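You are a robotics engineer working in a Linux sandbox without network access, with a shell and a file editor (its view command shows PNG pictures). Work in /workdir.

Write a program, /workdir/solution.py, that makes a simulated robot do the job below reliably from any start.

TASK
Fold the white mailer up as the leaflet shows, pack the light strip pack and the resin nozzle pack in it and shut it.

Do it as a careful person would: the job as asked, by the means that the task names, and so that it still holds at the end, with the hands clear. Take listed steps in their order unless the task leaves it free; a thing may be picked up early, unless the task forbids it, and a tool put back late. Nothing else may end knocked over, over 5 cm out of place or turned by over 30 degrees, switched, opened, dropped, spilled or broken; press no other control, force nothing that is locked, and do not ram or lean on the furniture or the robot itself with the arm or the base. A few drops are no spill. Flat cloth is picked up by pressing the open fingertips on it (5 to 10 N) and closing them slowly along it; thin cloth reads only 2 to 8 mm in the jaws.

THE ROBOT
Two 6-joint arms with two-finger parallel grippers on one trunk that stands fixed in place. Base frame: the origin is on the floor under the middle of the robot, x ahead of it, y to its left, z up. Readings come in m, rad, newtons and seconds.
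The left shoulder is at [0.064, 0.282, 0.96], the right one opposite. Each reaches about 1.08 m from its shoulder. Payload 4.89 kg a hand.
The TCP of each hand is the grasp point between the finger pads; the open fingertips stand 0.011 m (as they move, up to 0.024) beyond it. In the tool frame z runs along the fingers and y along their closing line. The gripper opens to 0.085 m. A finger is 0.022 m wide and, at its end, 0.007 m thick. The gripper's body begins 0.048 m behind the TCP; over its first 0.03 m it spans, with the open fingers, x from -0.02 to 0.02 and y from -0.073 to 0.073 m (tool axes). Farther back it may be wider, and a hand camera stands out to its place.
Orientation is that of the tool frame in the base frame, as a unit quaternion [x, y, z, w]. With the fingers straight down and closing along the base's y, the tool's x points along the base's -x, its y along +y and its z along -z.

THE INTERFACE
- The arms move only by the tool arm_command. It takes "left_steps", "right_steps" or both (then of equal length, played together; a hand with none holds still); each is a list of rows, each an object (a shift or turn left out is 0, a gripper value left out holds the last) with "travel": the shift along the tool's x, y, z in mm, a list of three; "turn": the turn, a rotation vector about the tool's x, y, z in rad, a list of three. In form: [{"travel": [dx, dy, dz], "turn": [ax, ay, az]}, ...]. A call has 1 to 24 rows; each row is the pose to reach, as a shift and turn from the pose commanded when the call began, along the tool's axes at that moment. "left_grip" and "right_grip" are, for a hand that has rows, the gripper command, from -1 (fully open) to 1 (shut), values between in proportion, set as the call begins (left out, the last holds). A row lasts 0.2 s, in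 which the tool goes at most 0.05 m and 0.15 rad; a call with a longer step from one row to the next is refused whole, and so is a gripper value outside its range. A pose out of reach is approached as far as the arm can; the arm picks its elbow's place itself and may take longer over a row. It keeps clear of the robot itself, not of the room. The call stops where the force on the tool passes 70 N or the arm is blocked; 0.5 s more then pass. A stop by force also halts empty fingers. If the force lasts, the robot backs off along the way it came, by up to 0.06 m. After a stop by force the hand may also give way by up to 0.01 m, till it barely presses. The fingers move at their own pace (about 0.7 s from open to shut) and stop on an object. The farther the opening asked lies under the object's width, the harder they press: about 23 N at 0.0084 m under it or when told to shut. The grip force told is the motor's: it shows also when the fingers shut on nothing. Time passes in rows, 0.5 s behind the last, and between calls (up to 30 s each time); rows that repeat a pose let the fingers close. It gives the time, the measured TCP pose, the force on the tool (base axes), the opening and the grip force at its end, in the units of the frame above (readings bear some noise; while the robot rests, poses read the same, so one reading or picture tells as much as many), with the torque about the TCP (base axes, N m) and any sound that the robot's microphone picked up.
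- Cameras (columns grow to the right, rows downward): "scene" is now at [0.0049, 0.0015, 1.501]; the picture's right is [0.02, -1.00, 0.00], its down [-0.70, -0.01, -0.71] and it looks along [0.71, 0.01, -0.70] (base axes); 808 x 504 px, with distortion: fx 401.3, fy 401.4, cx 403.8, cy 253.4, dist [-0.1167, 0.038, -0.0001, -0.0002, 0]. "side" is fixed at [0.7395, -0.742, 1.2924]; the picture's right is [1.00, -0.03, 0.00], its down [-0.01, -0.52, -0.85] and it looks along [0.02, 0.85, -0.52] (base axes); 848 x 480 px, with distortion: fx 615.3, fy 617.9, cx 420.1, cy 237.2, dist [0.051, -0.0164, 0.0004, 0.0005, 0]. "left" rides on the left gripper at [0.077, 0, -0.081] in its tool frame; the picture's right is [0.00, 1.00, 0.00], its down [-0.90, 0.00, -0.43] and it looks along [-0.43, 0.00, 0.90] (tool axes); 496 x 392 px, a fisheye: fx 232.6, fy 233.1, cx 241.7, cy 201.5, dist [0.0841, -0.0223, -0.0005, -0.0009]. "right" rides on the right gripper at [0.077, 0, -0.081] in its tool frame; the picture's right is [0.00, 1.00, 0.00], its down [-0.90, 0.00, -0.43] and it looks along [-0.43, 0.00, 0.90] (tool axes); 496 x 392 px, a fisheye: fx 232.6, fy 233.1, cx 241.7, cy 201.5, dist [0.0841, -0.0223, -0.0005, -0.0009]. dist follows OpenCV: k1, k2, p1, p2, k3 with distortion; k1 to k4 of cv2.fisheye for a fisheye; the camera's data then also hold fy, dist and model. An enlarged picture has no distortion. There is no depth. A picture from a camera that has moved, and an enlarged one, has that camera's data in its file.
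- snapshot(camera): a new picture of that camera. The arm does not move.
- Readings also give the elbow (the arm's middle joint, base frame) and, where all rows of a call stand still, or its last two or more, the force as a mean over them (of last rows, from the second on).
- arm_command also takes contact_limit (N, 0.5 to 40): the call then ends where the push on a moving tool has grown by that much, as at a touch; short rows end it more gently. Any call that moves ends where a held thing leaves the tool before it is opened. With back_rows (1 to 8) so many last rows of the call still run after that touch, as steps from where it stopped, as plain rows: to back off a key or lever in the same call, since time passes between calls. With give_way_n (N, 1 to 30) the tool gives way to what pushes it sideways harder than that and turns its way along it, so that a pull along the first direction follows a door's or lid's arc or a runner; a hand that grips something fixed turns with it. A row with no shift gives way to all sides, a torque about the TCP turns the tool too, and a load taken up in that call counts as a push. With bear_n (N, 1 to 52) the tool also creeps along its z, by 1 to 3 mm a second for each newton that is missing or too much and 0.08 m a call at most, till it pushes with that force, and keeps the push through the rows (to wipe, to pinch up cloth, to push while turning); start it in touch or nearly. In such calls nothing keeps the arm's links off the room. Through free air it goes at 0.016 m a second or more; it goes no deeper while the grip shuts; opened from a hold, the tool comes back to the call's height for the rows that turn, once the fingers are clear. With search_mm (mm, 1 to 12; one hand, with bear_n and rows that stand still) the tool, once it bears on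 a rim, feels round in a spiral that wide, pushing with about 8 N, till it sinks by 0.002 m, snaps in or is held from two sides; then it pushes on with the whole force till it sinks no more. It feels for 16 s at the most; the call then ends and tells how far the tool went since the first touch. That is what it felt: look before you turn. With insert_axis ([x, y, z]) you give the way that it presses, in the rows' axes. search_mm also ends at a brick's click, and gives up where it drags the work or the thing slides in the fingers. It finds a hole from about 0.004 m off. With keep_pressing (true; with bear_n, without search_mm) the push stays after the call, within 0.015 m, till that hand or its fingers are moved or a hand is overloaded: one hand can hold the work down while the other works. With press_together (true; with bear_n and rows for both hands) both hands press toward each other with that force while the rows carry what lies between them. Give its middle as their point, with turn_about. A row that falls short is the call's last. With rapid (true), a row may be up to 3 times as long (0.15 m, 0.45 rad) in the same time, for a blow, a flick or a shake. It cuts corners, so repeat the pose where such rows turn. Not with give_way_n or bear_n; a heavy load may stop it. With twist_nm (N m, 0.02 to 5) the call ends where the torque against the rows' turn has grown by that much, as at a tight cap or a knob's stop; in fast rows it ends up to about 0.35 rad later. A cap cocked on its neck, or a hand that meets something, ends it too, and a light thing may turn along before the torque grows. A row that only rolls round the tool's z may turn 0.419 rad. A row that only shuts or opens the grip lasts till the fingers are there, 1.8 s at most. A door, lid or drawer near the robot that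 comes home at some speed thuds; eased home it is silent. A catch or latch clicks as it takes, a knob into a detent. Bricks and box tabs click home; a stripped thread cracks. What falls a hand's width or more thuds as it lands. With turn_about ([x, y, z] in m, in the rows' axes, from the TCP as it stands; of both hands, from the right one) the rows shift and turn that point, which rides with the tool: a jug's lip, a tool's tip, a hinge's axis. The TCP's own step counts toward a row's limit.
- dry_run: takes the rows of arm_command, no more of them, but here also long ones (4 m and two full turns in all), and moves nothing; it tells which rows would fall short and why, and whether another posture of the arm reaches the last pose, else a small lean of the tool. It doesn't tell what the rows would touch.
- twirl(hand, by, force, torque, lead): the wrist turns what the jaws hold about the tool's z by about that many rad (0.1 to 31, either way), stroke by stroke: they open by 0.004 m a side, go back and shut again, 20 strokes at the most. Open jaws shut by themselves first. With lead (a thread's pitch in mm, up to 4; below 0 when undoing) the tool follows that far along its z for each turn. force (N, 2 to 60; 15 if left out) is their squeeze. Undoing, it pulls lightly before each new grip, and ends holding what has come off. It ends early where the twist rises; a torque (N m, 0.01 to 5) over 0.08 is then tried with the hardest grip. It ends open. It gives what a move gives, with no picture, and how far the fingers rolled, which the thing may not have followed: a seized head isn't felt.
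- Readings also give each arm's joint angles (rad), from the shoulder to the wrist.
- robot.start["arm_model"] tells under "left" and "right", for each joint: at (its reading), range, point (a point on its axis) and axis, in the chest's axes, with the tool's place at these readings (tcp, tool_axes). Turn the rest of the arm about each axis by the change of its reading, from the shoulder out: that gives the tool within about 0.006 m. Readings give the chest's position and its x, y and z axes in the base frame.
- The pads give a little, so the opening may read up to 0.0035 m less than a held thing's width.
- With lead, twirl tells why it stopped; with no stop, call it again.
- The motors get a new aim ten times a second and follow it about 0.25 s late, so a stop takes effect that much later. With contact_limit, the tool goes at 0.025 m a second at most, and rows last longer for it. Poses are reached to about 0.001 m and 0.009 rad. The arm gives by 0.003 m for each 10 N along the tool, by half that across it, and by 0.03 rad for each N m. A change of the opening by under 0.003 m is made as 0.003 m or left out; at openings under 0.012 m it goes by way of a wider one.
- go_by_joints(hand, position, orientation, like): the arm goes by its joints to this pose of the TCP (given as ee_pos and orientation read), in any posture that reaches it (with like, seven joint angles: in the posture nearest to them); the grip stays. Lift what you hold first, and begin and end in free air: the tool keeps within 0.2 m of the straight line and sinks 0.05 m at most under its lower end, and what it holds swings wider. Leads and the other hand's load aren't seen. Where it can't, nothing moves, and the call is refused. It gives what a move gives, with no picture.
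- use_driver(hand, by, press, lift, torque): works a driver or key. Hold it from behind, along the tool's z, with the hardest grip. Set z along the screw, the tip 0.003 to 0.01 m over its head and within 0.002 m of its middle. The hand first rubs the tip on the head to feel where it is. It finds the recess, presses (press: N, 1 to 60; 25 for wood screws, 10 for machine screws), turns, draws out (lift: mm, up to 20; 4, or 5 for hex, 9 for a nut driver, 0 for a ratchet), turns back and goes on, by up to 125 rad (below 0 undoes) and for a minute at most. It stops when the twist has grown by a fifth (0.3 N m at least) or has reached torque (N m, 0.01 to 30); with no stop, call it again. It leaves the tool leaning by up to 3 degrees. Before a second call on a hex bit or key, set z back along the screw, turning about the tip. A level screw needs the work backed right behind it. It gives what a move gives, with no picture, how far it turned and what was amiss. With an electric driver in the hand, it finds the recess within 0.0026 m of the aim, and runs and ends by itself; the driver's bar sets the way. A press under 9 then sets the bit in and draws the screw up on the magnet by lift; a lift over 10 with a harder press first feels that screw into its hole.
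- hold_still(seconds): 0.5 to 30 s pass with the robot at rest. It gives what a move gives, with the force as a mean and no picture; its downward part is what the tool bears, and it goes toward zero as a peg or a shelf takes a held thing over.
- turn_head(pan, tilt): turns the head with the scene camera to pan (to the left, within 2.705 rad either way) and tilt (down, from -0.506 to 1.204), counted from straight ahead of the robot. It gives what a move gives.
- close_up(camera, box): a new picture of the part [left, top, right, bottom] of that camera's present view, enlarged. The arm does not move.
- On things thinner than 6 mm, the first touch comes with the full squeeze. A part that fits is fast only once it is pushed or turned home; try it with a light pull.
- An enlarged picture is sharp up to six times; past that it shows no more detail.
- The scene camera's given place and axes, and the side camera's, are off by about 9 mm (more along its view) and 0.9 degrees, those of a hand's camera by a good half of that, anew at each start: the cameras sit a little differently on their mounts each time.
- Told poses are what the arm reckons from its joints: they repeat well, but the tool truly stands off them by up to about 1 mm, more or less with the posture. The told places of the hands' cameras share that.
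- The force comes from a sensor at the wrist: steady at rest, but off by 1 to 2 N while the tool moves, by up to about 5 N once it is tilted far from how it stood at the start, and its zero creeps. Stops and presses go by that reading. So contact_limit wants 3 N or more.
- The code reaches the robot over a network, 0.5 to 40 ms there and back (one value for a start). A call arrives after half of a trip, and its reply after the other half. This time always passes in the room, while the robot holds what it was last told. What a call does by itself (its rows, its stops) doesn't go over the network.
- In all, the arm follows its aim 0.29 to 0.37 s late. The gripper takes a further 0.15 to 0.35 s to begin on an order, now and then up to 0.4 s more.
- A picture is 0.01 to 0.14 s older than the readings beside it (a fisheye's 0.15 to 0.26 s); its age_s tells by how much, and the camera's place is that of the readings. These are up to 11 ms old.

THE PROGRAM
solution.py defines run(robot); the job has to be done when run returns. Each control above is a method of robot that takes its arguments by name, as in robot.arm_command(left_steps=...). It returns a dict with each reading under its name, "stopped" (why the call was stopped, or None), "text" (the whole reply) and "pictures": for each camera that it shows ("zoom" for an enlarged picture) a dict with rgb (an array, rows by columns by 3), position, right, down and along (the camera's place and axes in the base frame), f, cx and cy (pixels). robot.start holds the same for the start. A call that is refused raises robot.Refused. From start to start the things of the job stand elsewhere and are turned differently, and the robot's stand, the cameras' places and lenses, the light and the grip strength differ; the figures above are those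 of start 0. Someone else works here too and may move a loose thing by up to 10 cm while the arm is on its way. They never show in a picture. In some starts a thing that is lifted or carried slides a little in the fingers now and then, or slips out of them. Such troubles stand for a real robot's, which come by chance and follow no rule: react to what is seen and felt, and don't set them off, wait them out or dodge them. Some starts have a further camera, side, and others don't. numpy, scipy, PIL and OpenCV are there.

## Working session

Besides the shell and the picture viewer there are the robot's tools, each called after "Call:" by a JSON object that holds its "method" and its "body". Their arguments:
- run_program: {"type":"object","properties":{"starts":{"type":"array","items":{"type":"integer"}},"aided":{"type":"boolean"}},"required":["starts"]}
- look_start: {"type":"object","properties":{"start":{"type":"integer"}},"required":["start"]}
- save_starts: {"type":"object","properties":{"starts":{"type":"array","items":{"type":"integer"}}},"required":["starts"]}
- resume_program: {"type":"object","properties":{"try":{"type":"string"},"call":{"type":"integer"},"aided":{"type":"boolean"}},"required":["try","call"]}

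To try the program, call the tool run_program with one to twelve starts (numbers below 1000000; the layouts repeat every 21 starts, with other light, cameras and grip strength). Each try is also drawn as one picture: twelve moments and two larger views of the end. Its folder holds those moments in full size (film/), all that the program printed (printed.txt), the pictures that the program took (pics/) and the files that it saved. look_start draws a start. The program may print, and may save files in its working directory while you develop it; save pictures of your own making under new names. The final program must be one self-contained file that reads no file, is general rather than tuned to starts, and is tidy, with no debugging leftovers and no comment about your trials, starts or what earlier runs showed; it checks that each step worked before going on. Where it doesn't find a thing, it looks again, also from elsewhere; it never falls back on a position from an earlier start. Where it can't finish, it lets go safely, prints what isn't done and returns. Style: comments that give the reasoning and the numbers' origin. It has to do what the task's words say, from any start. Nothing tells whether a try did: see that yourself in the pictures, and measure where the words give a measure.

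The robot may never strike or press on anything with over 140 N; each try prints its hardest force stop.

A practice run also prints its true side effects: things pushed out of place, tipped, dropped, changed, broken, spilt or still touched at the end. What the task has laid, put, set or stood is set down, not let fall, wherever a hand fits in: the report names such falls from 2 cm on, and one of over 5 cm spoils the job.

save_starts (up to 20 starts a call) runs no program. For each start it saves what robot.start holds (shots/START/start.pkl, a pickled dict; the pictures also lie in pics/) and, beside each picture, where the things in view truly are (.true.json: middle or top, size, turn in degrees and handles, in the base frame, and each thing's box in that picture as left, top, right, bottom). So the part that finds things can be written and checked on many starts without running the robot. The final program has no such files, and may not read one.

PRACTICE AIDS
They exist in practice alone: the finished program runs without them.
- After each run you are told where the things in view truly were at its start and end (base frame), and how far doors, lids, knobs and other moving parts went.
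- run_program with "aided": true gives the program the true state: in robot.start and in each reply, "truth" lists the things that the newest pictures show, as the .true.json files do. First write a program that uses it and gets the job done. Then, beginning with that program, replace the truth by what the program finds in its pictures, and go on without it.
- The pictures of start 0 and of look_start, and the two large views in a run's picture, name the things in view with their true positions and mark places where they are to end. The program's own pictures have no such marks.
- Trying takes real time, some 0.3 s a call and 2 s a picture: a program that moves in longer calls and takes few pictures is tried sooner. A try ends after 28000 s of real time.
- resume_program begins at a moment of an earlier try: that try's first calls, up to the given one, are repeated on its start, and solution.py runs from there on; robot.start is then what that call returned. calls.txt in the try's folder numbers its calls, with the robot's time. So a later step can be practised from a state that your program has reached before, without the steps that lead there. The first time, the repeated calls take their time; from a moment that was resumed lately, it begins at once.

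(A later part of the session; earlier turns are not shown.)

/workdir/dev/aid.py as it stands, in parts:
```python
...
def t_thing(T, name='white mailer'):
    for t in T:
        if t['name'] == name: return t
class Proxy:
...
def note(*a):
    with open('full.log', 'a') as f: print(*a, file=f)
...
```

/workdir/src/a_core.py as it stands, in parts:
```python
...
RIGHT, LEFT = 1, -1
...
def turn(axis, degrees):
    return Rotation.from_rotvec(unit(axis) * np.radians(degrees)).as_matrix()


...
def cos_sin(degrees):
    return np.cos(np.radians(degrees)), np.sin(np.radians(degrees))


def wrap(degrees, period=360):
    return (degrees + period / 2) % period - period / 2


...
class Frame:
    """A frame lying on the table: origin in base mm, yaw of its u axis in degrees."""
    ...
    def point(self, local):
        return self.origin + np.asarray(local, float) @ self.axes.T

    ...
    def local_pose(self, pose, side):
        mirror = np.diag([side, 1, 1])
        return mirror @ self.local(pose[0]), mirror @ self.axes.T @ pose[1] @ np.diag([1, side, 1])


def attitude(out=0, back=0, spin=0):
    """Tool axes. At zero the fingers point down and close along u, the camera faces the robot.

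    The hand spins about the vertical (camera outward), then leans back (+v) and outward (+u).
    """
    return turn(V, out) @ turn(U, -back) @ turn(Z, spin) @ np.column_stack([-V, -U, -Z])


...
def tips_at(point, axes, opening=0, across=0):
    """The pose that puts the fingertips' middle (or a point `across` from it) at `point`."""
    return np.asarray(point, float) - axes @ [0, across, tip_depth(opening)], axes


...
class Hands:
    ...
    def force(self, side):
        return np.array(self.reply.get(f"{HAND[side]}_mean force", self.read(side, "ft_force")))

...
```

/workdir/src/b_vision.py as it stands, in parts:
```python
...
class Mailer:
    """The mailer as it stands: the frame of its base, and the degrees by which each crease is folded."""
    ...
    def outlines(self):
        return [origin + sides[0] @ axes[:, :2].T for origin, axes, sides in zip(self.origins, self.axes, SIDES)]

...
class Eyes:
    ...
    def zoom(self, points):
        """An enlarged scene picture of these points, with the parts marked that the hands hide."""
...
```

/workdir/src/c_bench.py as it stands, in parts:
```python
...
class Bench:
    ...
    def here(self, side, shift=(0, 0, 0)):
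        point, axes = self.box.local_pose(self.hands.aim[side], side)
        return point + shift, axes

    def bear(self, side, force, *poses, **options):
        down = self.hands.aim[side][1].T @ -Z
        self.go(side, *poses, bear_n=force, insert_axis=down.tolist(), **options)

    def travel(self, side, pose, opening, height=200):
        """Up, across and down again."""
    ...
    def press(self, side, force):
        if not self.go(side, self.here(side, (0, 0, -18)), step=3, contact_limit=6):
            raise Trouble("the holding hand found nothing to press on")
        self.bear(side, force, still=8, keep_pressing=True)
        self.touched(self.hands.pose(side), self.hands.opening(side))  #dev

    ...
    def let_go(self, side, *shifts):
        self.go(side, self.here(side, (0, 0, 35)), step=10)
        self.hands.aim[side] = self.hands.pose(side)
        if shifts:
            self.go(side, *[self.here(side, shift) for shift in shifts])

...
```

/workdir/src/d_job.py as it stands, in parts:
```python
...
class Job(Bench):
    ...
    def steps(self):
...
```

```bash
cd /workdir; cat src/b_vision.py
```

```text
# ------------------------------------------------------------------------------------------------
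# The mailer's shape: measured on enlarged pictures of the flat blank, scaled by its known size.
# u runs to the right, v from the base's middle toward the lid; creases lie in the card's mid-plane.

def panel_table():
    """Each panel's parent, a point on its crease, the crease's axis and its outline when flat."""
    def both_halves(half):
        return half + [(-u, v) for u, v in reversed(half)]

    panels = {
        "base": (None, 54 * V, -U, both_halves([(88.2, -54), (88.2, 54)])),
        "front": ("base", -54 * V, -U, both_halves([(84.8, -113.2), (84.8, -54)])),
        "back": ("base", 54 * V, U, both_halves([(84.8, 54), (84.8, 113.2)])),
        "lid": ("back", 113.2 * V, U, both_halves([(77.1, 113.2), (77.1, 217.5)])),
        "tuck": ("lid", 217.5 * V, U, both_halves([(72.2, 217.5), (72.2, 250), (66.3, 264.4), (52, 270.3)])),
    }
    ear = [(84.8, 57.2), (130.3, 57.3), (134.2, 61.3), (134.2, 94.7), (109.3, 109), (84.8, 111.6)]
    wing = [(77.1, 114.5), (88.7, 118), (100.6, 125.8), (114.5, 141.6), (126.5, 160), (126.5, 193.2), (77.1, 210.3)]
    for side, hand in HAND.items():
        for name, parent, outline in (
                ("front ear", "front", [(u, -v) for u, v in ear]), ("back ear", "back", ear), ("wing", "lid", wing),
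                ("wall", "base", [(88.2, -54), (93, -55.4), (147.1, -55.4), (147.1, 55.4), (93, 55.4), (88.2, 54)]),
                ("top", f"{hand} wall", [(147.1, -51.5), (154.1, -51.5), (154.1, 51.5), (147.1, 51.5)]),
                ("inner", f"{hand} top", [(154.1, -51.5), (210.1, -48.2), (210.1, 48.2), (154.1, 51.5)])):
            panels[f"{hand} {name}"] = (parent, side * outline[0][0] * U, -side * V,
                                        [(side * u, v) for u, v in outline])
    return panels


def sides_of(outline):
    """Start, end and outward normal of each side of a convex outline."""
    start = np.array(outline, float)
    end = np.roll(start, -1, axis=0)
    normal = (end - start) @ [[0, -1], [1, 0]]
    normal *= (np.sign(((start - start.mean(0)) * normal).sum(1)) / np.linalg.norm(normal, axis=1))[:, None]
    return start, end, normal


PANELS = panel_table()
SIDES = [sides_of(panel[3]) for panel in PANELS.values()]


def within(index, points):
    start, _, normal = SIDES[index]
    return (points[:, :2] @ normal.T < (start * normal).sum(1)).all(1)


def edge_table():
    """Points 4 mm apart along all outlines: panel, place, outward normal and whether the card is cut there."""
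    outlines = [(index, 1, sides) for index, sides in enumerate(SIDES)]
    for u in (-81.2, 81.2):
        for v in (-28, 28):
            slot = [(u - 2.25, v - 11.3), (u + 2.25, v - 11.3), (u + 2.25, v + 11.3), (u - 2.25, v + 11.3)]
            outlines.append((0, -1, sides_of(slot)))
    rows = []
    for index, sense, sides in outlines:
        for start, end, normal in zip(*sides):
            count = max(1, int(np.linalg.norm(end - start) / 4))
            rows += [(index, sense, *(start + (end - start) * (k + 0.5) / count), 0, *(sense * normal), 0)
                     for k in range(count)]
    rows = np.array(rows)
    point, outward, slot = rows[:, 2:5], rows[:, 5:8], rows[:, 1] < 0
    crease = np.any([within(index, point + outward) for index in range(len(SIDES))], axis=0)
    return rows[:, 0].astype(int), point, outward, slot | ~crease, slot


EDGE_PANEL, EDGE_POINT, EDGE_OUTWARD, EDGE_CUT, EDGE_SLOT = edge_table()


def carried_by(crease):
    """Which edge points move when this crease is folded."""
    names = [crease]
    for name, panel in PANELS.items():
        if panel[0] in names:
            names.append(name)
    return np.isin(EDGE_PANEL, [list(PANELS).index(name) for name in names])


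class Mailer:
    """The mailer as it stands: the frame of its base, and the degrees by which each crease is folded."""

    def __init__(self, frame, angles):
        placed = {None: (frame.axes, frame.point(Z * CARD / 2))}
        for name, (parent, pivot, axis, _) in PANELS.items():
            axes, origin = placed[parent]
            fold = turn(axis, angles.get(name, 0))
            placed[name] = axes @ fold, origin + axes @ (pivot - fold @ pivot)
        self.axes, self.origins = (np.array([placed[name][k] for name in PANELS]) for k in (0, 1))

    def outlines(self):
        return [origin + sides[0] @ axes[:, :2].T for origin, axes, sides in zip(self.origins, self.axes, SIDES)]

    def edge_points(self, face):
        """The edge points on the inner (face = 1) or outer (-1) face of the card."""
        flat = EDGE_POINT + np.outer(face, Z) * CARD / 2
        return self.origins[EDGE_PANEL] + np.einsum("nij,nj->ni", self.axes[EDGE_PANEL], flat)

    def first_hit(self, eye, points):
        """How far the sight line through each point runs till it meets card, as a share of the way there."""
        nearest = np.full(len(points), np.inf)
        for index, (origin, axes) in enumerate(zip(self.origins, self.axes)):
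            start, way = (eye - origin) @ axes, (points - eye) @ axes
            share = -start[2] / (way[:, 2] + 1e-9)
            nearest = np.where(within(index, start + share[:, None] * way), np.minimum(nearest, share), nearest)
        return nearest

    def edges(self, camera):
        """Where the picture has to step from white card to something darker, and in which direction.

        That is so against the background, and also against other card where the brown cut shows.
        """
        normal = self.axes[EDGE_PANEL, :, 2]
        outward = np.einsum("nij,nj->ni", self.axes[EDGE_PANEL], EDGE_OUTWARD)
        sight = camera.position - self.edge_points(0 * EDGE_PANEL)
        sight /= np.linalg.norm(sight, axis=1)[:, None]
        face = np.sign((normal * sight).sum(1))
        points = self.edge_points(face)
        cut_shows = EDGE_CUT & ((outward * sight).sum(1) > 0.3)
        along = np.cross(normal, outward)
        across = np.cross(along, sight)
        across *= np.sign((across * (outward - normal * (face * cut_shows)[:, None])).sum(1))[:, None]
        end_on = np.linalg.norm(across, axis=1) < 0.3
        in_view = self.first_hit(camera.position, points) > 0.999
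        against_room = np.isinf(self.first_hit(camera.position, points + 3 * across))
        pixels = camera.project(points)
        tangent = camera.project(points + along) - pixels
        step = tangent @ [[0, -1], [1, 0]] / np.linalg.norm(tangent, axis=1)[:, None]
        step *= np.sign(((camera.project(points + across) - pixels) * step).sum(1))[:, None]
        shown = in_view & ~end_on & (cut_shows | against_room | EDGE_SLOT) & camera.shows(pixels)
        return shown, face, pixels, step


# ------------------------------------------------------------------------------------------------
# Seeing

class Camera:
    """A picture and its camera. `error` corrects the mount: three turns (degrees), three shifts (mm)."""

    def __init__(self, picture, error):
        self.picture = picture
        axes = np.column_stack([picture["right"], picture["down"], picture["along"]])
        self.position = 1000 * np.array(picture["position"]) + axes @ error[3:]
        self.axes = axes @ Rotation.from_rotvec(np.radians(error[:3])).as_matrix()

    def project(self, points):
        x, y, z = np.moveaxis((points - self.position) @ self.axes, -1, 0)
        picture, k = self.picture, self.picture.get("dist", np.zeros(4))
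        radius = np.hypot(x, y) + 1e-9
        if picture.get("model") == "fisheye":
            angle = np.arctan2(radius, z)
            scale = angle * np.polyval([k[3], k[2], k[1], k[0], 1], angle ** 2) / radius
        else:
            z = np.maximum(z, 1)
            scale = np.polyval([k[1], k[0], 1], (radius / z) ** 2) / z
        return np.stack([picture["cx"] + picture["f"] * x * scale,
                         picture["cy"] + picture.get("fy", picture["f"]) * y * scale], axis=-1)

    def shows(self, pixels):
        inside = ((pixels > 5) & (pixels < np.array(self.picture["rgb"].shape[1::-1]) - 6)).all(-1)
        if "hands" in self.picture:
            inside &= sample(self.picture["hands"], np.atleast_3d(pixels.T).T).reshape(inside.shape) == 0
        return inside

    def whiteness(self, pixels):
        """The weakest colour channel: high on white card, low on the table and on all that is coloured."""
        if "white" not in self.picture:
            self.picture["white"] = cv2.GaussianBlur(self.picture["rgb"].min(2).astype("f4"), (0, 0), 0.6)
        return sample(self.picture["white"], pixels)

    def drop_to(self, height, points):
        """Where the sight lines through these points meet a level plane."""
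        way = points - self.position
        return self.position + way * ((height - self.position[2]) / way[..., 2:])


def sample(image, pixels):
    return cv2.remap(image, pixels.astype("f4"), None, cv2.INTER_LINEAR, borderMode=cv2.BORDER_REPLICATE)


def plan_grid(low, high, height, cell):
    x, y = np.meshgrid(np.arange(low[0], high[0], cell), np.arange(low[1], high[1], cell), indexing="ij")
    return np.stack([x, y, np.full(x.shape, height)], axis=-1)


def find_steps(camera, pixels, step, reach):
    """The offset (pixels) of the best step from bright to dark across each edge, and its strength (0 to 1)."""
    offsets = np.arange(-reach - 1.5, reach + 1.6, 0.5)
    line = pixels[:, None] + offsets[:, None] * step[:, None]
    # Averaging along the edge evens out the flutes that show in the cut.
    profile = sum(camera.whiteness(line + k * step[:, None, ::-1] * [1, -1]) for k in (-1.5, 0, 1.5)) / 3
    fall = profile[:, :-4] - profile[:, 4:]
    offsets = offsets[2:-2]
    best = 1 + (fall * (1 - 0.4 * (offsets / offsets[-1]) ** 2))[:, 1:-1].argmax(1)
    before, peak, after = (fall[np.arange(len(fall)), best + k] for k in (-1, 0, 1))
    offset = offsets[best] + np.clip(0.25 * (after - before) / np.maximum(2 * peak - before - after, 1e-3), -0.5, 0.5)
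    white = np.percentile(camera.picture["white"], 97)
    return offset, np.clip(peak / (0.12 * white) - 0.5, 0, 1)


def agreement(camera, mailer, part=True, reach=2):
    """How many of the expected edges are in the picture, and how many were expected."""
    shown, _, pixels, step = mailer.edges(camera)
    shown &= part
    return (find_steps(camera, pixels[shown], step[shown], reach)[1].sum(), shown.sum()) if shown.any() else (0, 0)


def fit(scenes, start, spread, reaches):
    """Adjusts parameters till the edges fit. `scenes` turns them into (camera, mailer) pairs.

    `spread` is how far each may be off at the outset; the search narrows through `reaches` (pixels).
    """
    start, spread = np.array(start, float), np.array(spread, float)
    shift = np.zeros(len(start))
    for reach in reaches:
        slopes, misses, strengths = [], [], []
        nudged = [scenes(start + spread * (shift + 0.01 * row)) for row in np.eye(len(start))]
        for k, (camera, mailer) in enumerate(scenes(start + spread * shift)):
            shown, face, pixels, step = mailer.edges(camera)
            if shown.any():
                offset, strength = find_steps(camera, pixels[shown], step[shown], reach)
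                moved = np.array([pairs[k][0].project(pairs[k][1].edge_points(face)) for pairs in nudged]) - pixels
                slopes.append((moved * step).sum(-1).T[shown] / 0.01)
                misses.append(offset)
                strengths.append(strength)
        if not slopes:
            break
        slope, miss, strength = map(np.concatenate, (slopes, misses, strengths))
        change = np.zeros(len(start))
        for scale in np.geomspace(reach, max(0.6, reach / 6), 6):
            # Fingers and shadows make false edges: what does not agree with the rest loses its weight.
            weighted = slope.T * strength / (1 + ((miss - slope @ change) / scale) ** 2) ** 2 / scale ** 2
            change = np.linalg.solve(weighted @ slope + np.eye(len(start)), weighted @ miss - shift)
        shift += change
    return start + spread * shift


def search_mailer(camera, near, angles, radius, yaws, cell=3):
    """Tries the mailer's silhouette at all places within `radius` of a frame, at each yaw."""
    half = 150
    corner = near.origin[:2] - radius - half * cell
    grid = plan_grid(corner, 2 * near.origin[:2] - corner, near.origin[2], cell)
    plan = camera.whiteness(camera.project(grid))
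    best = -np.inf, near
    for yaw in yaws:
        shape = np.zeros((2 * half, 2 * half), "u1")
        for outline in Mailer(Frame(near.origin, yaw), angles).outlines():
            cells = (camera.drop_to(near.origin[2], outline) - near.origin)[:, 1::-1] / cell + half
            cv2.fillConvexPoly(shape, np.round(cells).astype("i4"), 1)
        outside = cv2.dilate(shape, np.ones((13, 13), "u1")) - shape
        inside = shape - cv2.erode(shape, np.ones((13, 13), "u1"))
        contrast = cv2.matchTemplate(plan, (inside / inside.sum() - outside / outside.sum()).astype("f4"), cv2.TM_CCORR)
        if contrast.max() > best[0]:
            row, column = np.unravel_index(contrast.argmax(), contrast.shape)
            best = contrast.max(), Frame(grid[row + half, column + half], yaw)
    return best[1]


def table_grey(camera, blank):
    """The table's colour in this camera, taken 15 mm outside the flat blank's edges."""
    points = blank.edge_points(0 * EDGE_PANEL) + 15 * EDGE_OUTWARD @ blank.axes[0].T
    pixels = camera.project(points)
    bare = np.isinf(blank.first_hit(camera.position, points)) & camera.shows(pixels)
    return np.median(sample(camera.picture["rgb"], pixels[None, bare])[0], axis=0) + 1.0


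class Table:
    """The room to work in (base mm): the table's front and right edges, the mat's edge and the leaflet's foot."""

    def __init__(self, camera, near):
        blank = Mailer(near, {})
        covered = np.zeros(camera.picture["rgb"].shape[:2], "u1")
        for outline in blank.outlines():
            cv2.fillConvexPoly(covered, np.round(camera.project(outline)).astype("i4"), 1)
        covered = cv2.dilate(covered, np.ones((9, 9), "u1"))
        grid = plan_grid(near.origin[:2] - [330, 750], near.origin[:2] + 450, near.origin[2], 1.5)
        x, y, pixels = grid[:, 0, 0], grid[0, :, 1], camera.project(grid)
        seen = camera.shows(pixels) & (sample(covered, pixels) == 0)
        colours = cv2.GaussianBlur(sample(camera.picture["rgb"], pixels).astype("f4") + 1, (5, 1), 0)
        red, green, blue = np.moveaxis(np.log(colours / table_grey(camera, blank)), 2, 0)

        purple = (seen & (blue - green > 0.25) & (red > green)).sum(0) > 60
        self.left = y[purple].min() if purple.any() else y[-1]
        band = (y < self.left - 15) & (y > self.left - 500)

        # The top is lighter than the table's front face: coming toward the robot, that is the first long step.
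        plain = seen & (np.abs(blue - red) < 0.3)
        light = (red + green + blue) / 3
        step = np.clip(light[4:] - light[:-4], 0, 0.4) * (plain[4:] & plain[:-4])
        votes = step[:, band].mean(1) * (x[2:-2] < near.origin[0] + 60)
        if votes.max() < 0.04:
            raise Trouble("the table's front edge is not in view")
        last = np.flatnonzero(votes > 0.6 * votes.max())[-1]
        self.front = x[max(last - 5, 0) + votes[max(last - 5, 0):last + 1].argmax() + 2]

        # To the right of the blank, the table ends at the first change of tint that runs along all of it.
        tint = (blue - red)[np.abs(x - self.front - 180) < 160]
        votes = np.abs(np.median(tint[:, 8:] - tint[:, :-8], axis=0)) * (y[4:-4] < near.origin[1] - 260)
        self.right = y[np.flatnonzero(votes >= min(0.07, votes.max()))[-1] + 2]

        white = (seen & (light > 0.45))[:, band].mean(1) > 0.22
        self.back = x[white & (x > self.front + 300)].min(initial=x[-1])


# The packs are cartons of 84 x 48 x 17 mm; the range of hue (degrees) that each is printed in.
PACK = np.array([(u, v, z) for u in (-24, 24) for v in (-42, 42) for z in (0, 17)], float)
PACK_HUES = {"light strip pack": (200, 232), "resin nozzle pack": (10, 34)}


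def printed(camera, name, grey):
    """Which pixels have this pack's colour, once the light's cast is taken out with the table's grey."""
    balanced = cv2.GaussianBlur(camera.picture["rgb"] * (grey.mean() / grey), (0, 0), 0.7).astype("f4")
    hue, saturation, value = cv2.split(cv2.cvtColor(balanced, cv2.COLOR_RGB2HSV))
    low, high = PACK_HUES[name]
    return ((hue > low) & (hue < high) & (saturation > 0.36) & (value > 0.3 * grey.mean())).astype("u1")


def find_packs(camera, name, grey, height):
    """Frames (v along the pack) that fit patches of the pack's colour, each with its misfit in mm."""
    mm_per_pixel = 0.9 * (height - camera.position[2]) / camera.axes[2, 2] / camera.picture["f"]
    # The white label splits the colour in two; 22 mm of closing joins the halves.
    join = np.ones((int(22 / mm_per_pixel) | 1,) * 2, "u1")
    colour = cv2.morphologyEx(printed(camera, name, grey), cv2.MORPH_OPEN, np.ones((3, 3), "u1"))
    count, labels = cv2.connectedComponents(cv2.morphologyEx(colour, cv2.MORPH_CLOSE, join))
    directions = np.column_stack(cos_sin(np.arange(0, 360, 7.5)))
    found = []
    for label in range(1, count):
        pixels = np.argwhere(labels == label)[:, ::-1]
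        if not 1200 < len(pixels) * mm_per_pixel ** 2 < 9000:
            continue
        extent = (pixels @ directions.T).max(0) + 0.5

        def misfit(place):
            corners = camera.project(Frame([*place[:2], height], place[2]).point(PACK))
            return ((corners @ directions.T).max(0) - extent) * mm_per_pixel

        sight = camera.axes @ np.r_[(pixels.mean(0) - [camera.picture["cx"], camera.picture["cy"]]), camera.picture["f"]]
        middle = camera.drop_to(height + 8, camera.position + sight)
        best = min((least_squares(misfit, [*middle[:2], yaw], loss="soft_l1") for yaw in (0, 45, 90, 135)),
                   key=lambda result: result.cost)
        found.append((np.sqrt(np.mean(best.fun ** 2)), Frame([*best.x[:2], height], best.x[2])))
    return sorted(found, key=lambda pair: pair[0])


class Eyes:
    """Takes the pictures, and keeps what is known of how the two cameras in use sit on their mounts."""

    def __init__(self, hands):
        self.hands = hands
        self.errors = {"scene": np.zeros(6), "right": np.zeros(6)}
        self.greys = {}
        self.wide = None

    def shot(self, name):
        picture = self.hands.robot.snapshot(camera=name)["pictures"][name]
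        if name == "scene":
            self.wide = picture
        return Camera(picture, self.errors[name])

    def zoom(self, points):
        """An enlarged scene picture of these points, with the parts marked that the hands hide."""
        pixels = Camera(self.wide, self.errors["scene"]).project(points)
        size = np.array(self.wide["rgb"].shape[1::-1])
        # 14 pixels of margin are 35 mm on the table; enlarging past six times shows nothing more.
        half = size / 2 * np.clip(((np.ptp(pixels, axis=0) + 28) / size).max(), 1 / 6, 1)
        middle = np.clip((pixels.min(0) + pixels.max(0)) / 2, half, size - half)
        box = [int(edge) for edge in np.r_[middle - half, middle + half]]
        picture = self.hands.robot.close_up(camera="scene", box=box)["pictures"]["zoom"]
        camera = Camera(picture, self.errors["scene"])
        picture["hands"] = np.zeros(picture["rgb"].shape[:2], "u1")
        for side in HAND:
            point, axes = self.hands.pose(side)
            span = self.hands.opening(side) / 2 + 13
            for near, far, x, y in ((24, -20, 12, span), (-20, -100, 22, 70), (-100, -300, 50, 50)):
                corners = [(i * x, j * y, z) for i in (1, -1) for j in (1, -1) for z in (near, far)]
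                hull = cv2.convexHull(camera.project(point + corners @ axes.T).clip(-3000, 3000).astype("i4"))
                cv2.fillConvexPoly(picture["hands"], hull, 255)
        return camera


def track(camera, box, folds, creases):
    """Fits the mailer's place and folds, beginning with the last ones. `creases` may have moved far.

    Returns the share of the expected edges that the picture bears out, the place and the folds.
    """
    def refine(box, folds, names, spread, reaches):
        def state(x):
            return Frame([*x[:2], box.origin[2]], x[2]), {**folds, **dict(zip(names, x[3:]))}

        start = [*box.origin[:2], box.yaw, *(folds[name] for name in names)]
        return state(fit(lambda x: [(camera, Mailer(*state(x)))], start, spread + [1.5] * len(names), reaches))

    box, folds = refine(box, folds, [], [6, 6, 3], (16, 12, 8, 4))
    for crease in creases:
        def score(angle):
            found, expected = agreement(camera, Mailer(box, {**folds, crease: angle}), carried_by(crease), 3)
            return found - 0.4 * expected - 0.03 * abs(angle - folds[crease])

        folds = {**folds, crease: max(np.arange(-40, 131, 2.0), key=score)}
    box, folds = refine(box, folds, list(folds), [2, 2, 1], (8, 6, 4, 3, 2))
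    found, expected = agreement(camera, Mailer(box, folds))
    return found / max(expected, 60), box, folds
```

```bash
cd /workdir; cat dev/aid.py; cat dev/build.py; ls runs/041_start7 runs/041_start7/film; sed -n 38,56p runs/041_start7/calls.log | cut -c1-300; head -30 runs/041_start11/full.log
```

```text
# ================================ development hooks ================================
import pickle, time
np.set_printoptions(precision=1, suppress=True, linewidth=200)
RESUME = None
QUIET = False
SHORT = {'front wall': 'front', 'back wall': 'back', 'lid': 'lid', 'tuck flap': 'tuck'}
for s_ in ('right ', 'left '):
    for a_, b_ in (('front ear', 'front ear'), ('back ear', 'back ear'), ('lid wing', 'wing'), ('outer wall', 'wall'), ('wall top', 'top'), ('inner wall', 'inner')):
        SHORT[s_ + a_] = s_ + b_
def ab(n): return n if ' ' not in n else n[0].upper() + {'front ear': 'fe', 'back ear': 'be', 'wing': 'wing', 'wall': 'out', 'top': 'top', 'inner': 'in'}[n.split(' ', 1)[1]]
def t_angles(T): return {SHORT[t['name'][13:]]: t['now'] for t in T if 'now' in t and t['name'][13:] in SHORT}
def t_thing(T, name='white mailer'):
    for t in T:
        if t['name'] == name: return t
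class Proxy:
    def __init__(s, r): s.r = r; s.start = r.start; s.Refused = r.Refused; s.n = 0; s.T = r.start.get('truth', []); s.t0 = time.time()
    def __getattr__(s, k):
        f = getattr(s.r, k)
        def g(**a):
            s.n += 1; r = f(**a)
            if k in ('snapshot', 'close_up'): s.T = r.get('truth', [])
            return r
        return g
def note(*a):
    with open('full.log', 'a') as f: print(*a, file=f)
def keep(kind, **d):
    with open('data.pkl', 'ab') as f: pickle.dump((kind, d), f)
def slim(p):
    p = {k: v for k, v in p.items() if k != 'white'}
    p['rgb'] = cv2.imencode('.png', p['rgb'])[1]
    if 'hands' in p: p['hands'] = cv2.imencode('.png', p['hands'])[1]
    return p
def truth_text(self, box):
    T = self.hands.robot.T; m = t_thing(T); A = t_angles(T)
    d = '' if m is None else ' box %s %.0f t%s' % (box.local(np.array(m['centre']) * 1000).round().astype(int), wrap(m['yaw'] - box.yaw), m['tilt'])
    old = getattr(self, 'old', {}); ch = {k: v for k, v in A.items() if abs(v - old.get(k, 0)) >= 1.5}
    self.old = {**old, **ch}
    return d + ' ' + ' '.join(f'{ab(k)}={v:.0f}' for k, v in ch.items())
def _log(self, tag, side=RIGHT):
    H = self.hands; p, R = self.box.local_pose(H.pose(side), side); w = H.opening(side)
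    F = self.box.axes.T @ H.force(side) * [side, 1, 1]
    if not QUIET: self.eyes.zoom(self.box.point([(-200, -110, 0), (200, 110, 220)]))
    note(f"  {tag}: #{H.robot.n} t={H.reply['time_s']:.0f}", (p + R @ [0, 0, tip_depth(w)]).round().astype(int), 'F', F.round().astype(int), 'w%.0f' % w + ('' if QUIET else truth_text(self, self.box)))
def _seen(self, camera, creases, box, folds, share):
    T = self.hands.robot.T; A = t_angles(T)
    keep('look', n=self.hands.robot.n, pic=slim(camera.picture), error=self.eyes.errors['scene'], box=(self.box.origin, self.box.yaw), folds=dict(self.folds), creases=creases, truth=T)
    err = ' '.join(f'{ab(k)}:{folds[k]:.0f}/{A.get(k, np.nan):.0f}' for k in folds if k in creases or abs(folds[k] - A.get(k, folds[k])) > 5)
    note(f'  look #{self.hands.robot.n} {share:.2f} moved', self.box.local(box.origin)[:2].round().astype(int), '%.1f' % (box.yaw - self.box.yaw), '|' + truth_text(self, box), '|', err)
def _calibrated(self, pictures, first, x, scenes):
    keep('cal', pics=[slim(p) for p in pictures], first=slim(first.picture), x=x, truth=self.hands.robot.T)
    note('  calibrated', x[:4], np.round(x[4:], 2).tolist(), ['%.2f' % (a / max(b, 1)) for a, b in (agreement(*p) for p in scenes(x))], truth_text(self, Frame(x[:3], x[3])))
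def _pack_seen(self, camera, name, height, found):
    t = t_thing(self.hands.robot.T, name); H = self.hands
    keep('pack', n=H.robot.n, pic=slim(camera.picture), error=self.eyes.errors['right'], name=name, height=height, grey=self.eyes.greys['right'], truth=t, pose=H.pose(RIGHT))
    s = '' if t is None else 'true %s %.0f t%s' % (self.box.local(np.array(t['centre']) * 1000).round(), wrap(t['yaw'] - self.box.yaw - 90, 180), t['tilt'])
    note(f'  {name} #{H.robot.n}', s, ['%.1f %s %.0f' % (m, self.box.local(f.origin)[:2], wrap(f.yaw - self.box.yaw, 180)) for m, f in found[:2]])
def _begins(self, name):
    H = self.hands; e = self.eyes
    st = dict(name=name, n=H.robot.n, box=(self.box.origin, self.box.yaw), folds=self.folds, unsure=self.unsure, table=self.table and vars(self.table), errors=e.errors, greys=e.greys,
              wide=e.wide and {**{k: v for k, v in e.wide.items() if k != 'white'}, 'rgb': e.wide['rgb'].shape}, aim=H.aim, old=getattr(self, 'old', {}))
    pickle.dump(st, open('state_%d.pkl' % H.robot.n, 'wb'))
    note(f"== {name} #{H.robot.n} t={H.reply['time_s']:.0f} real {time.time() - H.robot.t0:.0f}", st['table'] and {k: round(v) for k, v in st['table'].items()} if 'front and' in name else '')
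def _resumed(self, steps):
    if not RESUME: return steps
    st = pickle.loads(RESUME); self.hands.robot.n = st['n']; self.box = Frame(*st['box']); self.folds = st['folds']; self.unsure = st.get('unsure', set()); self.old = st['old']
    if st['table']: self.table = Table.__new__(Table); vars(self.table).update(st['table'])
    e = self.eyes; e.errors = st['errors']; e.greys = st['greys']; e.wide = st['wide'] and {**st['wide'], 'rgb': np.zeros(st['wide']['rgb'], 'u1')}; self.hands.aim = st['aim']
    return steps[[n for n, _ in steps].index(st['name']):]
def _troubled(self):
    import traceback, sys
    note('TROUBLE', sys.exc_info()[1], [f'{f.name}:{f.lineno}' for f in traceback.extract_tb(sys.exc_info()[2])][1:])
    if self.eyes.wide: self.log('trouble')
    self.count = getattr(self, 'count', 0) + 1
    if self.count > MAX_TROUBLES: raise SystemExit
MAX_TROUBLES = 1
Bench.log = _log; Bench.seen = _seen; Bench.calibrated = _calibrated; Bench.pack_seen = _pack_seen; Bench.begins = _begins; Bench.resumed = _resumed; Bench.troubled = _troubled
Bench.touched = lambda self, p, w: note('  felt %.1f w%.0f' % ((p[0] + p[1] @ [0, 0, tip_depth(w)])[2] - CARD, w))
_call = Hands.call
def _logged_call(self, rows, openings, options):
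    why = _call(self, rows, openings, options)
    heard = re.findall('heard:.*', self.reply['text'])
    if heard: note('    #%d' % self.robot.n, heard)
    with open('calls.log', 'a') as f:
        extra = [l for l in self.reply['text'].split('\n') if not re.match(r'(left_|right_|time_s|chest|head|truth|(left|right) joints allow)', l)]
        f.write('#%d t=%.1f %s n=%d %s %s e=%s F=%s | %s\n' % (self.robot.n, self.reply['time_s'], list(rows), len(next(iter(rows.values()))), openings, {k: v for k, v in options.items() if k != 'insert_axis'},
                [(self.pose(s)[0] - self.aim[s][0]).round(1).tolist() for s in rows], [self.force(s).round().tolist() for s in HAND], ' '.join(extra)[:400]))
    return why
Hands.call = _logged_call
_run = run
def run(robot):
    p = Proxy(robot)
    try: _run(p)
    except SystemExit: pass
    note('END #%d real %.0f' % (p.n, time.time() - p.t0))
"""build.py final | dev [NAME=VALUE ...] [state.pkl] [extra.py]"""
import sys,glob
src=''.join(open(f).read() for f in sorted(glob.glob('/workdir/src/*.py')))
if sys.argv[1]=='final': src=''.join(l for l in src.splitlines(True) if not l.rstrip().endswith('#dev'))
else:
    src+=open('/workdir/dev/aid.py').read()
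    for a in sys.argv[2:]:
        if a.endswith('.pkl'): src+='RESUME = %r\n'%open(a,'rb').read()
        elif a.endswith('.py'): src+=open('/workdir/dev/'+a).read()
        else: src+=a+'\n'
open('/workdir/solution.py','w').write(src)
compile(src,'solution.py','exec')
runs/041_start7:
calls.log
calls.txt
data.pkl
film
film.png
full.log
pics
printed.txt
solution.py
state_0.pkl
state_159.pkl

runs/041_start7/film:
00_0s.png
01_77s.png
02_112s.png
03_198s.png
04_246s.png
05_280s.png
06_333s.png
07_374s.png
08_397s.png
09_407s.png
10_438s.png
11_469s.png
#69 t=105.4 [1] n=2 {} {} e=[[-0.1, -0.3, -0.1]] F=[[0.0, 0.0, -0.0], [-0.0, -0.0, -0.0]] | 
#70 t=106.5 [1] n=2 {} {} e=[[-0.5, -0.1, -0.1]] F=[[-0.0, 0.0, -0.0], [0.0, 0.0, 0.0]] | 
#71 t=109.9 [1] n=14 {} {} e=[[-1.4, -0.1, 0.1]] F=[[-0.0, -0.0, -0.0], [-0.0, -0.0, 0.0]] | 
#81 t=115.6 [1] n=16 {1: 85} {} e=[[-0.2, 0.2, 0.1]] F=[[-1.0, 0.0, 0.0], [-1.0, -0.0, 1.0]] | 
#83 t=117.2 [1] n=4 {} {} e=[[0.2, 0.3, 0.8]] F=[[-0.0, -0.0, 0.0], [-0.0, -0.0, 1.0]] | 
#84 t=119.3 [1] n=7 {} {'contact_limit': 6} e=[[0.3, 0.4, 0.0]] F=[[-0.0, -0.0, 2.0], [-0.0, -0.0, 1.0]] | stopped in row 7 (right hand): the force on the tool changed by as much as was asked; the commanded pose now lies on the row's line, as far along as the tool got
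#85 t=121.8 [1] n=9 {} {'bear_n': 14, 'keep_pressing': True} e=[[-0.1, 0.6, 0.0]] F=[[-3.0, -2.0, 12.0], [-0.0, -0.0, 1.0]] | 
#86 t=127.2 [1] n=24 {} {'bear_n': 14} e=[[1.6, -0.4, 0.0]] F=[[2.0, -1.0, 12.0], [0.0, -0.0, 0.0]] | 
#87 t=132.7 [1] n=24 {} {'bear_n': 14} e=[[3.6, -0.1, 0.0]] F=[[5.0, 0.0, 13.0], [-0.0, 0.0, 1.0]] | 
#88 t=136.1 [1] n=14 {} {'bear_n': 14} e=[[3.1, -0.2, 0.0]] F=[[5.0, -1.0, 14.0], [0.0, -0.0, 0.0]] | 
#89 t=137.3 [1] n=4 {} {} e=[[0.0, 0.0, 0.0]] F=[[0.0, 0.0, 0.0], [0.0, -0.0, 0.0]] | stopped in row 4 (right hand): the held thing left the tool; the commanded pose is now the measured one
#90 t=138.3 [1] n=2 {} {} e=[[-0.3, 0.0, -0.4]] F=[[-0.0, 0.0, -0.0], [0.0, -0.0, 1.0]] | 
#91 t=139.4 [1] n=2 {} {} e=[[-0.3, -0.3, 0.5]] F=[[-0.0, 0.0, -0.0], [-0.0, -0.0, 0.0]] | 
#92 t=142.8 [1] n=14 {} {} e=[[-2.2, 0.4, 0.0]] F=[[-0.0, 0.0, 0.0], [-0.0, 0.0, 0.0]] | 
#102 t=148.6 [1] n=16 {1: 85} {} e=[[-0.1, 0.1, 0.3]] F=[[1.0, 0.0, 0.0], [-0.0, -0.0, 0.0]] | 
#104 t=150.2 [1] n=4 {} {} e=[[0.1, -0.2, 0.3]] F=[[0.0, -0.0, 0.0], [-0.0, -0.0, 0.0]] | 
#105 t=152.2 [1] n=7 {} {'contact_limit': 6} e=[[0.4, -0.1, 0.0]] F=[[-0.0, -0.0, 1.0], [-0.0, 0.0, 0.0]] | stopped in row 7 (right hand): the force on the tool changed by as much as was asked; the commanded pose now lies on the row's line, as far along as the tool got
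#106 t=154.7 [1] n=9 {} {'bear_n': 14, 'keep_pressing': True} e=[[0.5, -0.1, 0.0]] F=[[-3.0, -2.0, 13.0], [-1.0, -0.0, 1.0]] | 
#107 t=160.1 [1] n=24 {} {'bear_n': 14} e=[[3.3, -0.6, 0.0]] F=[[4.0, -1.0, 12.0], [-1.0, -0.0, 0.0]] | 
== lay the blank at the table's edge #0 t=0 real 0 
  look #15 0.97 moved [1 0] 0.1 | box [-23  -7   1] -1 t0  | 
  calibrated [859.5  32.  727.8 114.3] [-0.44, -0.21, -0.05, 0.93, -7.8, -1.08, 0.47, -0.02, 0.45, 16.8, 0.42, 1.66] ['0.93', '0.92', '0.94', '0.99']  box [-1  0  3] -0 t0 
  look #17 0.99 moved [0 0] 0.0 | box [-1  0  3] -0 t0  | 
  light strip pack #24 true [-244.  198.   10.] 83 t0 ['0.8 [-245.7  197.4] 83']
  grip 47.6 5.4: #28 t=34 [-248  198    9] F [ 0 -1  1] w48 box [-1  0  3] -0 t0 
  look #35 0.99 moved [0 0] 0.0 | box [-1  0  3] -0 t0  | 
  look #41 0.95 moved [0 0] 0.0 | box [-1  0  3] -0 t0  | 
  felt 729.7 w86
  look #51 0.10 moved [2 7] -1.1 | box [-22  87   4] -152 t0  | 
  look #53 0.64 moved [-18  94] 27.0 | box [0 0 4] -180 t0  | 
  look #59 0.71 moved [0 0] 0.0 | box [1 0 4] 180 t0  | 
  look #61 0.71 moved [0 0] 0.0 | box [1 0 4] 180 t0  | 
  felt 729.8 w86
    #68 ['heard: thud']
    #69 ['heard: thud']
  look #70 0.10 moved [1 7] -0.2 | box [  30 -260 -726] 146 t180  | 
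  look #72 0.10 moved [1 7] -0.2 | box [  30 -260 -726] 146 t180  | 
  look #74 0.10 moved [1 7] -0.2 | box [  30 -260 -726] 146 t180  | 
TROUBLE the mailer is not to be seen ['lay_out:987', 'to_edge:967', 'bring_to:823', 'look:724']
  trouble: #75 t=101 [ 490 -170  252] F [0 0 0] w85 box [  30 -253 -726] 146 t180 
== lay the blank at the table's edge #78 t=107 real 128 
  look #80 0.10 moved [1 7] -0.2 | box [  30 -260 -726] 146 t180  | 
  look #82 0.10 moved [1 7] -0.2 | box [  30 -260 -726] 146 t180  | 
  look #84 0.10 moved [1 7] -0.2 | box [  30 -260 -726] 146 t180  | 
TROUBLE the mailer is not to be seen ['lay_out:987', 'to_edge:967', 'bring_to:823', 'look:724']
  trouble: #85 t=108 [ 490 -172  251] F [0 0 0] w85 box [  30 -253 -726] 146 t180 
END #85 real 133
```

```bash
cd /workdir; head -22 runs/038_start6/full.log; cat dev/x1.py | head -30
cat > dev/x2.py <<'EOF'
def run(robot):
    p = Proxy(robot); job = Job(p); job.resumed(job.steps()); H = job.hands
    def tr():
        job.eyes.zoom(np.vstack(Mailer(job.box, {}).outlines())); m = t_thing(p.T)
        return Frame([m['centre'][0]*1000, m['centre'][1]*1000, job.box.origin[2]], m['yaw'])
    job.box = tr()
    def trial(tag, shift, swing, loops, radius, force, step=11, opening=85, v=0):
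        b = job.box; mid = np.array([0, v, 0]); s = b.point(mid)
        n = max(int(np.linalg.norm(shift) / 10), 12 * loops, 2)
        way = []
        for t in np.linspace(0, 1, n + 1)[1:]:
            c, sn = cos_sin(360 * loops * t)
            pos = s + np.r_[shift, 0] * t + radius * np.array([1 - c, sn, 0]); yaw = b.yaw + swing * t
            way.append(Frame(pos - turn(Z, yaw) @ mid, yaw))
        spin = wrap(-90 - b.yaw - swing / 2, 180)
        axes = attitude(spin=spin)
        job.travel(RIGHT, tips_at((0, v, 14), axes, opening), opening, 60)
        job.press(RIGHT, force)
        pose = job.here(RIGHT)
        job.bear(RIGHT, force, *[b.local_pose(f.pose(pose, RIGHT), RIGHT) for f in way], step=step, still=3)
        F = H.force(RIGHT); e = H.pose(RIGHT)[0] - H.aim[RIGHT][0]
        job.box = way[-1]; job.let_go(RIGHT)
        job.box = tr()
        note(tag, 'asked', shift, swing, 'got', (job.box.point(mid) - s)[:2].round(1), '%.1f' % wrap(job.box.yaw - b.yaw), 'F', F, 'e', e, 'now', job.box.origin, job.box.yaw)
    trial('straight14', [90, 0], 0, 0, 0, 14)
    trial('straight25', [-60, 0], 0, 0, 0, 25)
    trial('slow8', [60, 0], 0, 0, 0, 8, step=5)
    trial('loop20 x2', [0, 0], -30, 2, 20, 14)
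    trial('loop20 x2 fast turn', [0, 0], -50, 2, 20, 14)
    trial('loop20 x2 25N', [0, 0], 50, 2, 20, 25)
    trial('loop30 x2', [0, 0], -50, 2, 30, 14, step=20)
    trial('loop20 w50', [0, 0], -4, 1, 20, 14, opening=50)
    trial('straight turn', [0, -60], -6, 0, 0, 14)
    note('END')
EOF
python3 dev/build.py dev runs/041_start7/state_159.pkl x2.py
```

```text
== lay the blank at the table's edge #0 t=0 real 0 
  look #15 0.91 moved [0 0] 0.0 | box [ -4 -10   1] 1 t0  | 
  calibrated [748.5 -56.3 730.2 275.6] [-0.11, 0.25, -0.05, 4.91, -5.38, 7.2, -0.2, -0.36, -0.96, 1.96, 3.88, 6.37] ['0.94', '0.93', '0.98', '0.99']  box [1 0 1] -1 t0 
  look #17 0.99 moved [0 0] 0.0 | box [1 1 1] -1 t0  | 
  light strip pack #24 true [257. -39.   8.] -48 t0 ['0.7 [257.7 -38.9] -47']
  grip 47.7 7.1: #28 t=33 [260 -37   9] F [0 0 0] w48 box [1 1 1] -1 t0 
  look #35 0.99 moved [0 0] -0.0 | box [1 0 1] -1 t0  | 
  resin nozzle pack #42 true [205. 125.   8.] -85 t0 ['0.5 [203.2 124.6] -84']
  grip 47.7 5.6: #46 t=56 [200 124   9] F [1 0 0] w48 box [1 0 1] -1 t0 
  look #53 0.99 moved [0 0] 0.0 | box [1 0 1] -1 t0  | 
  look #59 0.91 moved [0 0] 0.0 | box [1 0 1] -1 t0  | 
  table felt at 728.3
  look #68 0.99 moved [ 8 10] -0.5 | box [-1 -1  2] -1 t0  | 
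  look #74 0.99 moved [0 0] 0.0 | box [-1 -1  2] -1 t0  | 
  table felt at 729.5
  look #82 0.99 moved [2 2] -0.1 | box [0 0 2] 0 t0  | 
  look #94 0.99 moved [0 1] -0.0 | box [ 0 -1  3] 0 t0  | 
  calibrated [614.9  -1.5 729.4 270.1] [-0.12, 0.37, -0.21, 4.13, -6.05, 8.14, -0.14, -0.43, -1.1, 2.32, 5.47, 6.51] ['0.98', '0.94', '0.98', '0.99']  box [0 0 3] -0 t0 
== fold the front and back walls #94 t=129 real 132 {'left': 287, 'front': 591, 'right': -665, 'back': 1055}
  look #95 0.99 moved [0 0] -0.0 | box [0 0 3] -0 t0  | 
  look #97 0.99 moved [0 0] 0.0 | box [0 0 3] -0 t0  | 
  look #101 0.99 moved [0 0] -0.0 | box [0 0 3] -0 t0  | 
def run(robot):
    j=Job(Proxy(robot)); j.resumed(j.steps()); H=j.hands; j.box=Frame(j.box.point([1,0,0]),j.box.yaw+0.5)
    def push(angle):
        c, s = cos_sin(angle)
        return touching(np.array([35, -54 - 45 * c, 1.4 + 45 * s]), s * V + c * Z, attitude(out=30, back=np.interp(angle, (30, 130), (-35, -15))))
    H.aim={RIGHT:H.pose(RIGHT),LEFT:j.box.pose(push(130),LEFT)}
    try:
        j.overbend(LEFT,push,-1,146)
    except Trouble as e: print(H.reply['text'])
    print(open('full.log').read()); print(open('calls.log').read())
```

Call:
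{"method": "resume_program", "body": {"try": "041_start7", "call": 159, "aided": true}}

```text
start 7: the program ran to its end; ended at 381 s after 76 calls; force stops 0; side effects: none; picture: runs/042_start7/film.png
truly, at the start (base frame, m): white mailer middle [0.8, -0.012, 0.731], turned 42.0 degrees; light strip pack middle [0.811, -0.276, 0.738], turned 71.0 degrees; white mailer inside top [0.798, -0.009, 0.733], turned 42.0 degrees; resin nozzle pack middle [0.986, -0.298, 0.738], turned 64.0 degrees; white mailer tuck flap middle [0.637, 0.169, 0.731], turned to -0.0 degrees (shut 90.0, open 0.0); white mailer left lid wing middle [0.616, 0.045, 0.731], turned to 0.0 degrees (shut 90.0, open 0.0); white mailer lid middle [0.689, 0.111, 0.731], turned to -0.0 degrees (shut 90.0, open 0.0); white mailer left back ear middle [0.665, -0.024, 0.731], turned to 0.0 degrees (shut 90.0, open 0.0); white mailer left inner wall middle [0.664, -0.135, 0.731], turned to 0.0 degrees (shut 90.0, open 0.0); white mailer back wall middle [0.744, 0.05, 0.731], turned to -0.0 degrees (shut 90.0, open 0.0); white mailer right lid wing middle [0.762, 0.177, 0.731], turned to 0.0 degrees (shut 90.0, open 0.0); white mailer left wall top middle [0.688, -0.113, 0.731], turned to 0.0 degrees (shut 90.0, open 0.0); white mailer left front ear middle [0.775, -0.146, 0.731], turned to -0.0 degrees (shut 90.0, open 0.0); white mailer left outer wall middle [0.713, -0.091, 0.731], turned to -0.0 degrees (shut 90.0, open 0.0); white mailer right back ear middle [0.826, 0.122, 0.731], turned to 0.0 degrees (shut 90.0, open 0.0); white paint jar cap middle [0.48, -0.71, 0.707], turned -105.0 degrees
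truly, at the end (base frame, m): white mailer middle [0.776, -0.054, 0.732], turned -31.0 degrees; light strip pack middle [0.808, -0.291, 0.738], turned 0.0 degrees; white mailer inside top [0.778, -0.05, 0.733], turned -31.0 degrees; resin nozzle pack middle [0.986, -0.298, 0.738], turned 64.0 degrees; white mailer front wall middle [0.734, -0.125, 0.732], turned to 0.1 degrees (shut 90.0, open 0.0); white mailer back wall middle [0.819, 0.018, 0.732], turned to -0.0 degrees (shut 90.0, open 0.0); white mailer right outer wall middle [0.878, -0.114, 0.732], turned to 0.0 degrees (shut 90.0, open 0.0); white mailer right front ear middle [0.828, -0.18, 0.732], turned to 0.1 degrees (shut 90.0, open 0.0); white mailer left outer wall middle [0.675, 0.006, 0.732], turned to 0.1 degrees (shut 90.0, open 0.0); white mailer left front ear middle [0.641, -0.069, 0.732], turned to 0.1 degrees (shut 90.0, open 0.0); white mailer right back ear middle [0.912, -0.038, 0.732], turned to 0.1 degrees (shut 90.0, open 0.0); white mailer right wall top middle [0.906, -0.13, 0.732], turned to 0.0 degrees (shut 90.0, open 0.0); white mailer left back ear middle [0.725, 0.072, 0.732], turned to 0.1 degrees (shut 90.0, open 0.0); white mailer left wall top middle [0.646, 0.023, 0.732], turned to -0.0 degrees (shut 90.0, open 0.0); white mailer right inner wall middle [0.934, -0.147, 0.732], turned to 0.0 degrees (shut 90.0, open 0.0); white mailer lid middle [0.86, 0.089, 0.732], turned to -0.0 degrees (shut 90.0, open 0.0)
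truly, parts that move: white mailer tuck flap turns from 90 (shut) to 0 (open) degrees: -0 at the start, -0 to -0 on the way, 0 at the end; white mailer left lid wing turns from 90 (shut) to 0 (open) degrees: 0 at the start, 0 to 0.1 on the way, 0.1 at the end; white mailer lid turns from 90 (shut) to 0 (open) degrees: -0 at the start, -0 to -0 on the way, -0 at the end; white mailer left back ear turns from 90 (shut) to 0 (open) degrees: 0 at the start, 0 to 0.1 on the way, 0.1 at the end; white mailer left inner wall turns from 90 (shut) to 0 (open) degrees: 0 at the start, 0 to 0 on the way, -0 at the end; white mailer back wall turns from 90 (shut) to 0 (open) degrees: -0 at the start, -0 to -0 on the way, -0 at the end; white mailer right lid wing turns from 90 (shut) to 0 (open) degrees: 0 at the start, 0 to 0.1 on the way, 0.1 at the end; white mailer left wall top turns from 90 (shut) to 0 (open) degrees: 0 at the start, 0 to 0 on the way, -0 at the end
```

```bash
cd /workdir; cat runs/042_start7/full.log
```

```text
  felt 730.1 w86
straight14 asked [90, 0] 0 got [80.  1.] 1.0 F [-4.5 -0.3 12.2] e [-0.7  0.9  0. ] now [754.  -30.  732.8] 19.0
  felt 729.9 w86
straight25 asked [-60, 0] 0 got [-54.  -1.] -1.0 F [ 9.5 -0.6 23.2] e [5.3 0.1 0. ] now [700.  -31.  732.8] 18.0
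  felt 730.3 w86
slow8 asked [60, 0] 0 got [53.  1.] 1.0 F [-3.1  0.   7.8] e [ 0.4 -0.1  0. ] now [753.  -30.  732.8] 19.0
  felt 730.1 w86
loop20 x2 asked [0, 0] -30 got [4. 6.] -20.0 F [ 3.2 -4.9 13.4] e [ 2.7 -1.9  0. ] now [757.  -24.  732.8] -1.0
  felt 730.1 w86
loop20 x2 fast turn asked [0, 0] -50 got [8. 6.] -26.0 F [ 3.8 -4.9 14. ] e [ 1.9 -0.7  0. ] now [765.  -18.  732.8] -27.0
  felt 729.8 w86
loop20 x2 25N asked [0, 0] 50 got [ 4. -1.] 33.0 F [ 1.6 -7.2 24.6] e [ 4.1 -1.8  0. ] now [769.  -19.  732.8] 6.0
  felt 730.1 w86
loop30 x2 asked [0, 0] -50 got [5. 8.] -31.0 F [ 2.1 -4.6 13.5] e [ 2.1 -1.1  0. ] now [774.  -11.  732.8] -25.0
  felt 729.8 w51
loop20 w50 asked [0, 0] -4 got [1. 4.] -3.0 F [ 2.1 -4.6 14.2] e [ 2.  -0.9  0. ] now [775.   -7.  732.8] -28.0
  felt 730.0 w86
straight turn asked [0, -60] -6 got [  1. -47.] -3.0 F [-0.2  4.9 13.3] e [-0.3  2.8  0. ] now [776.  -54.  732.8] -31.0
END
```

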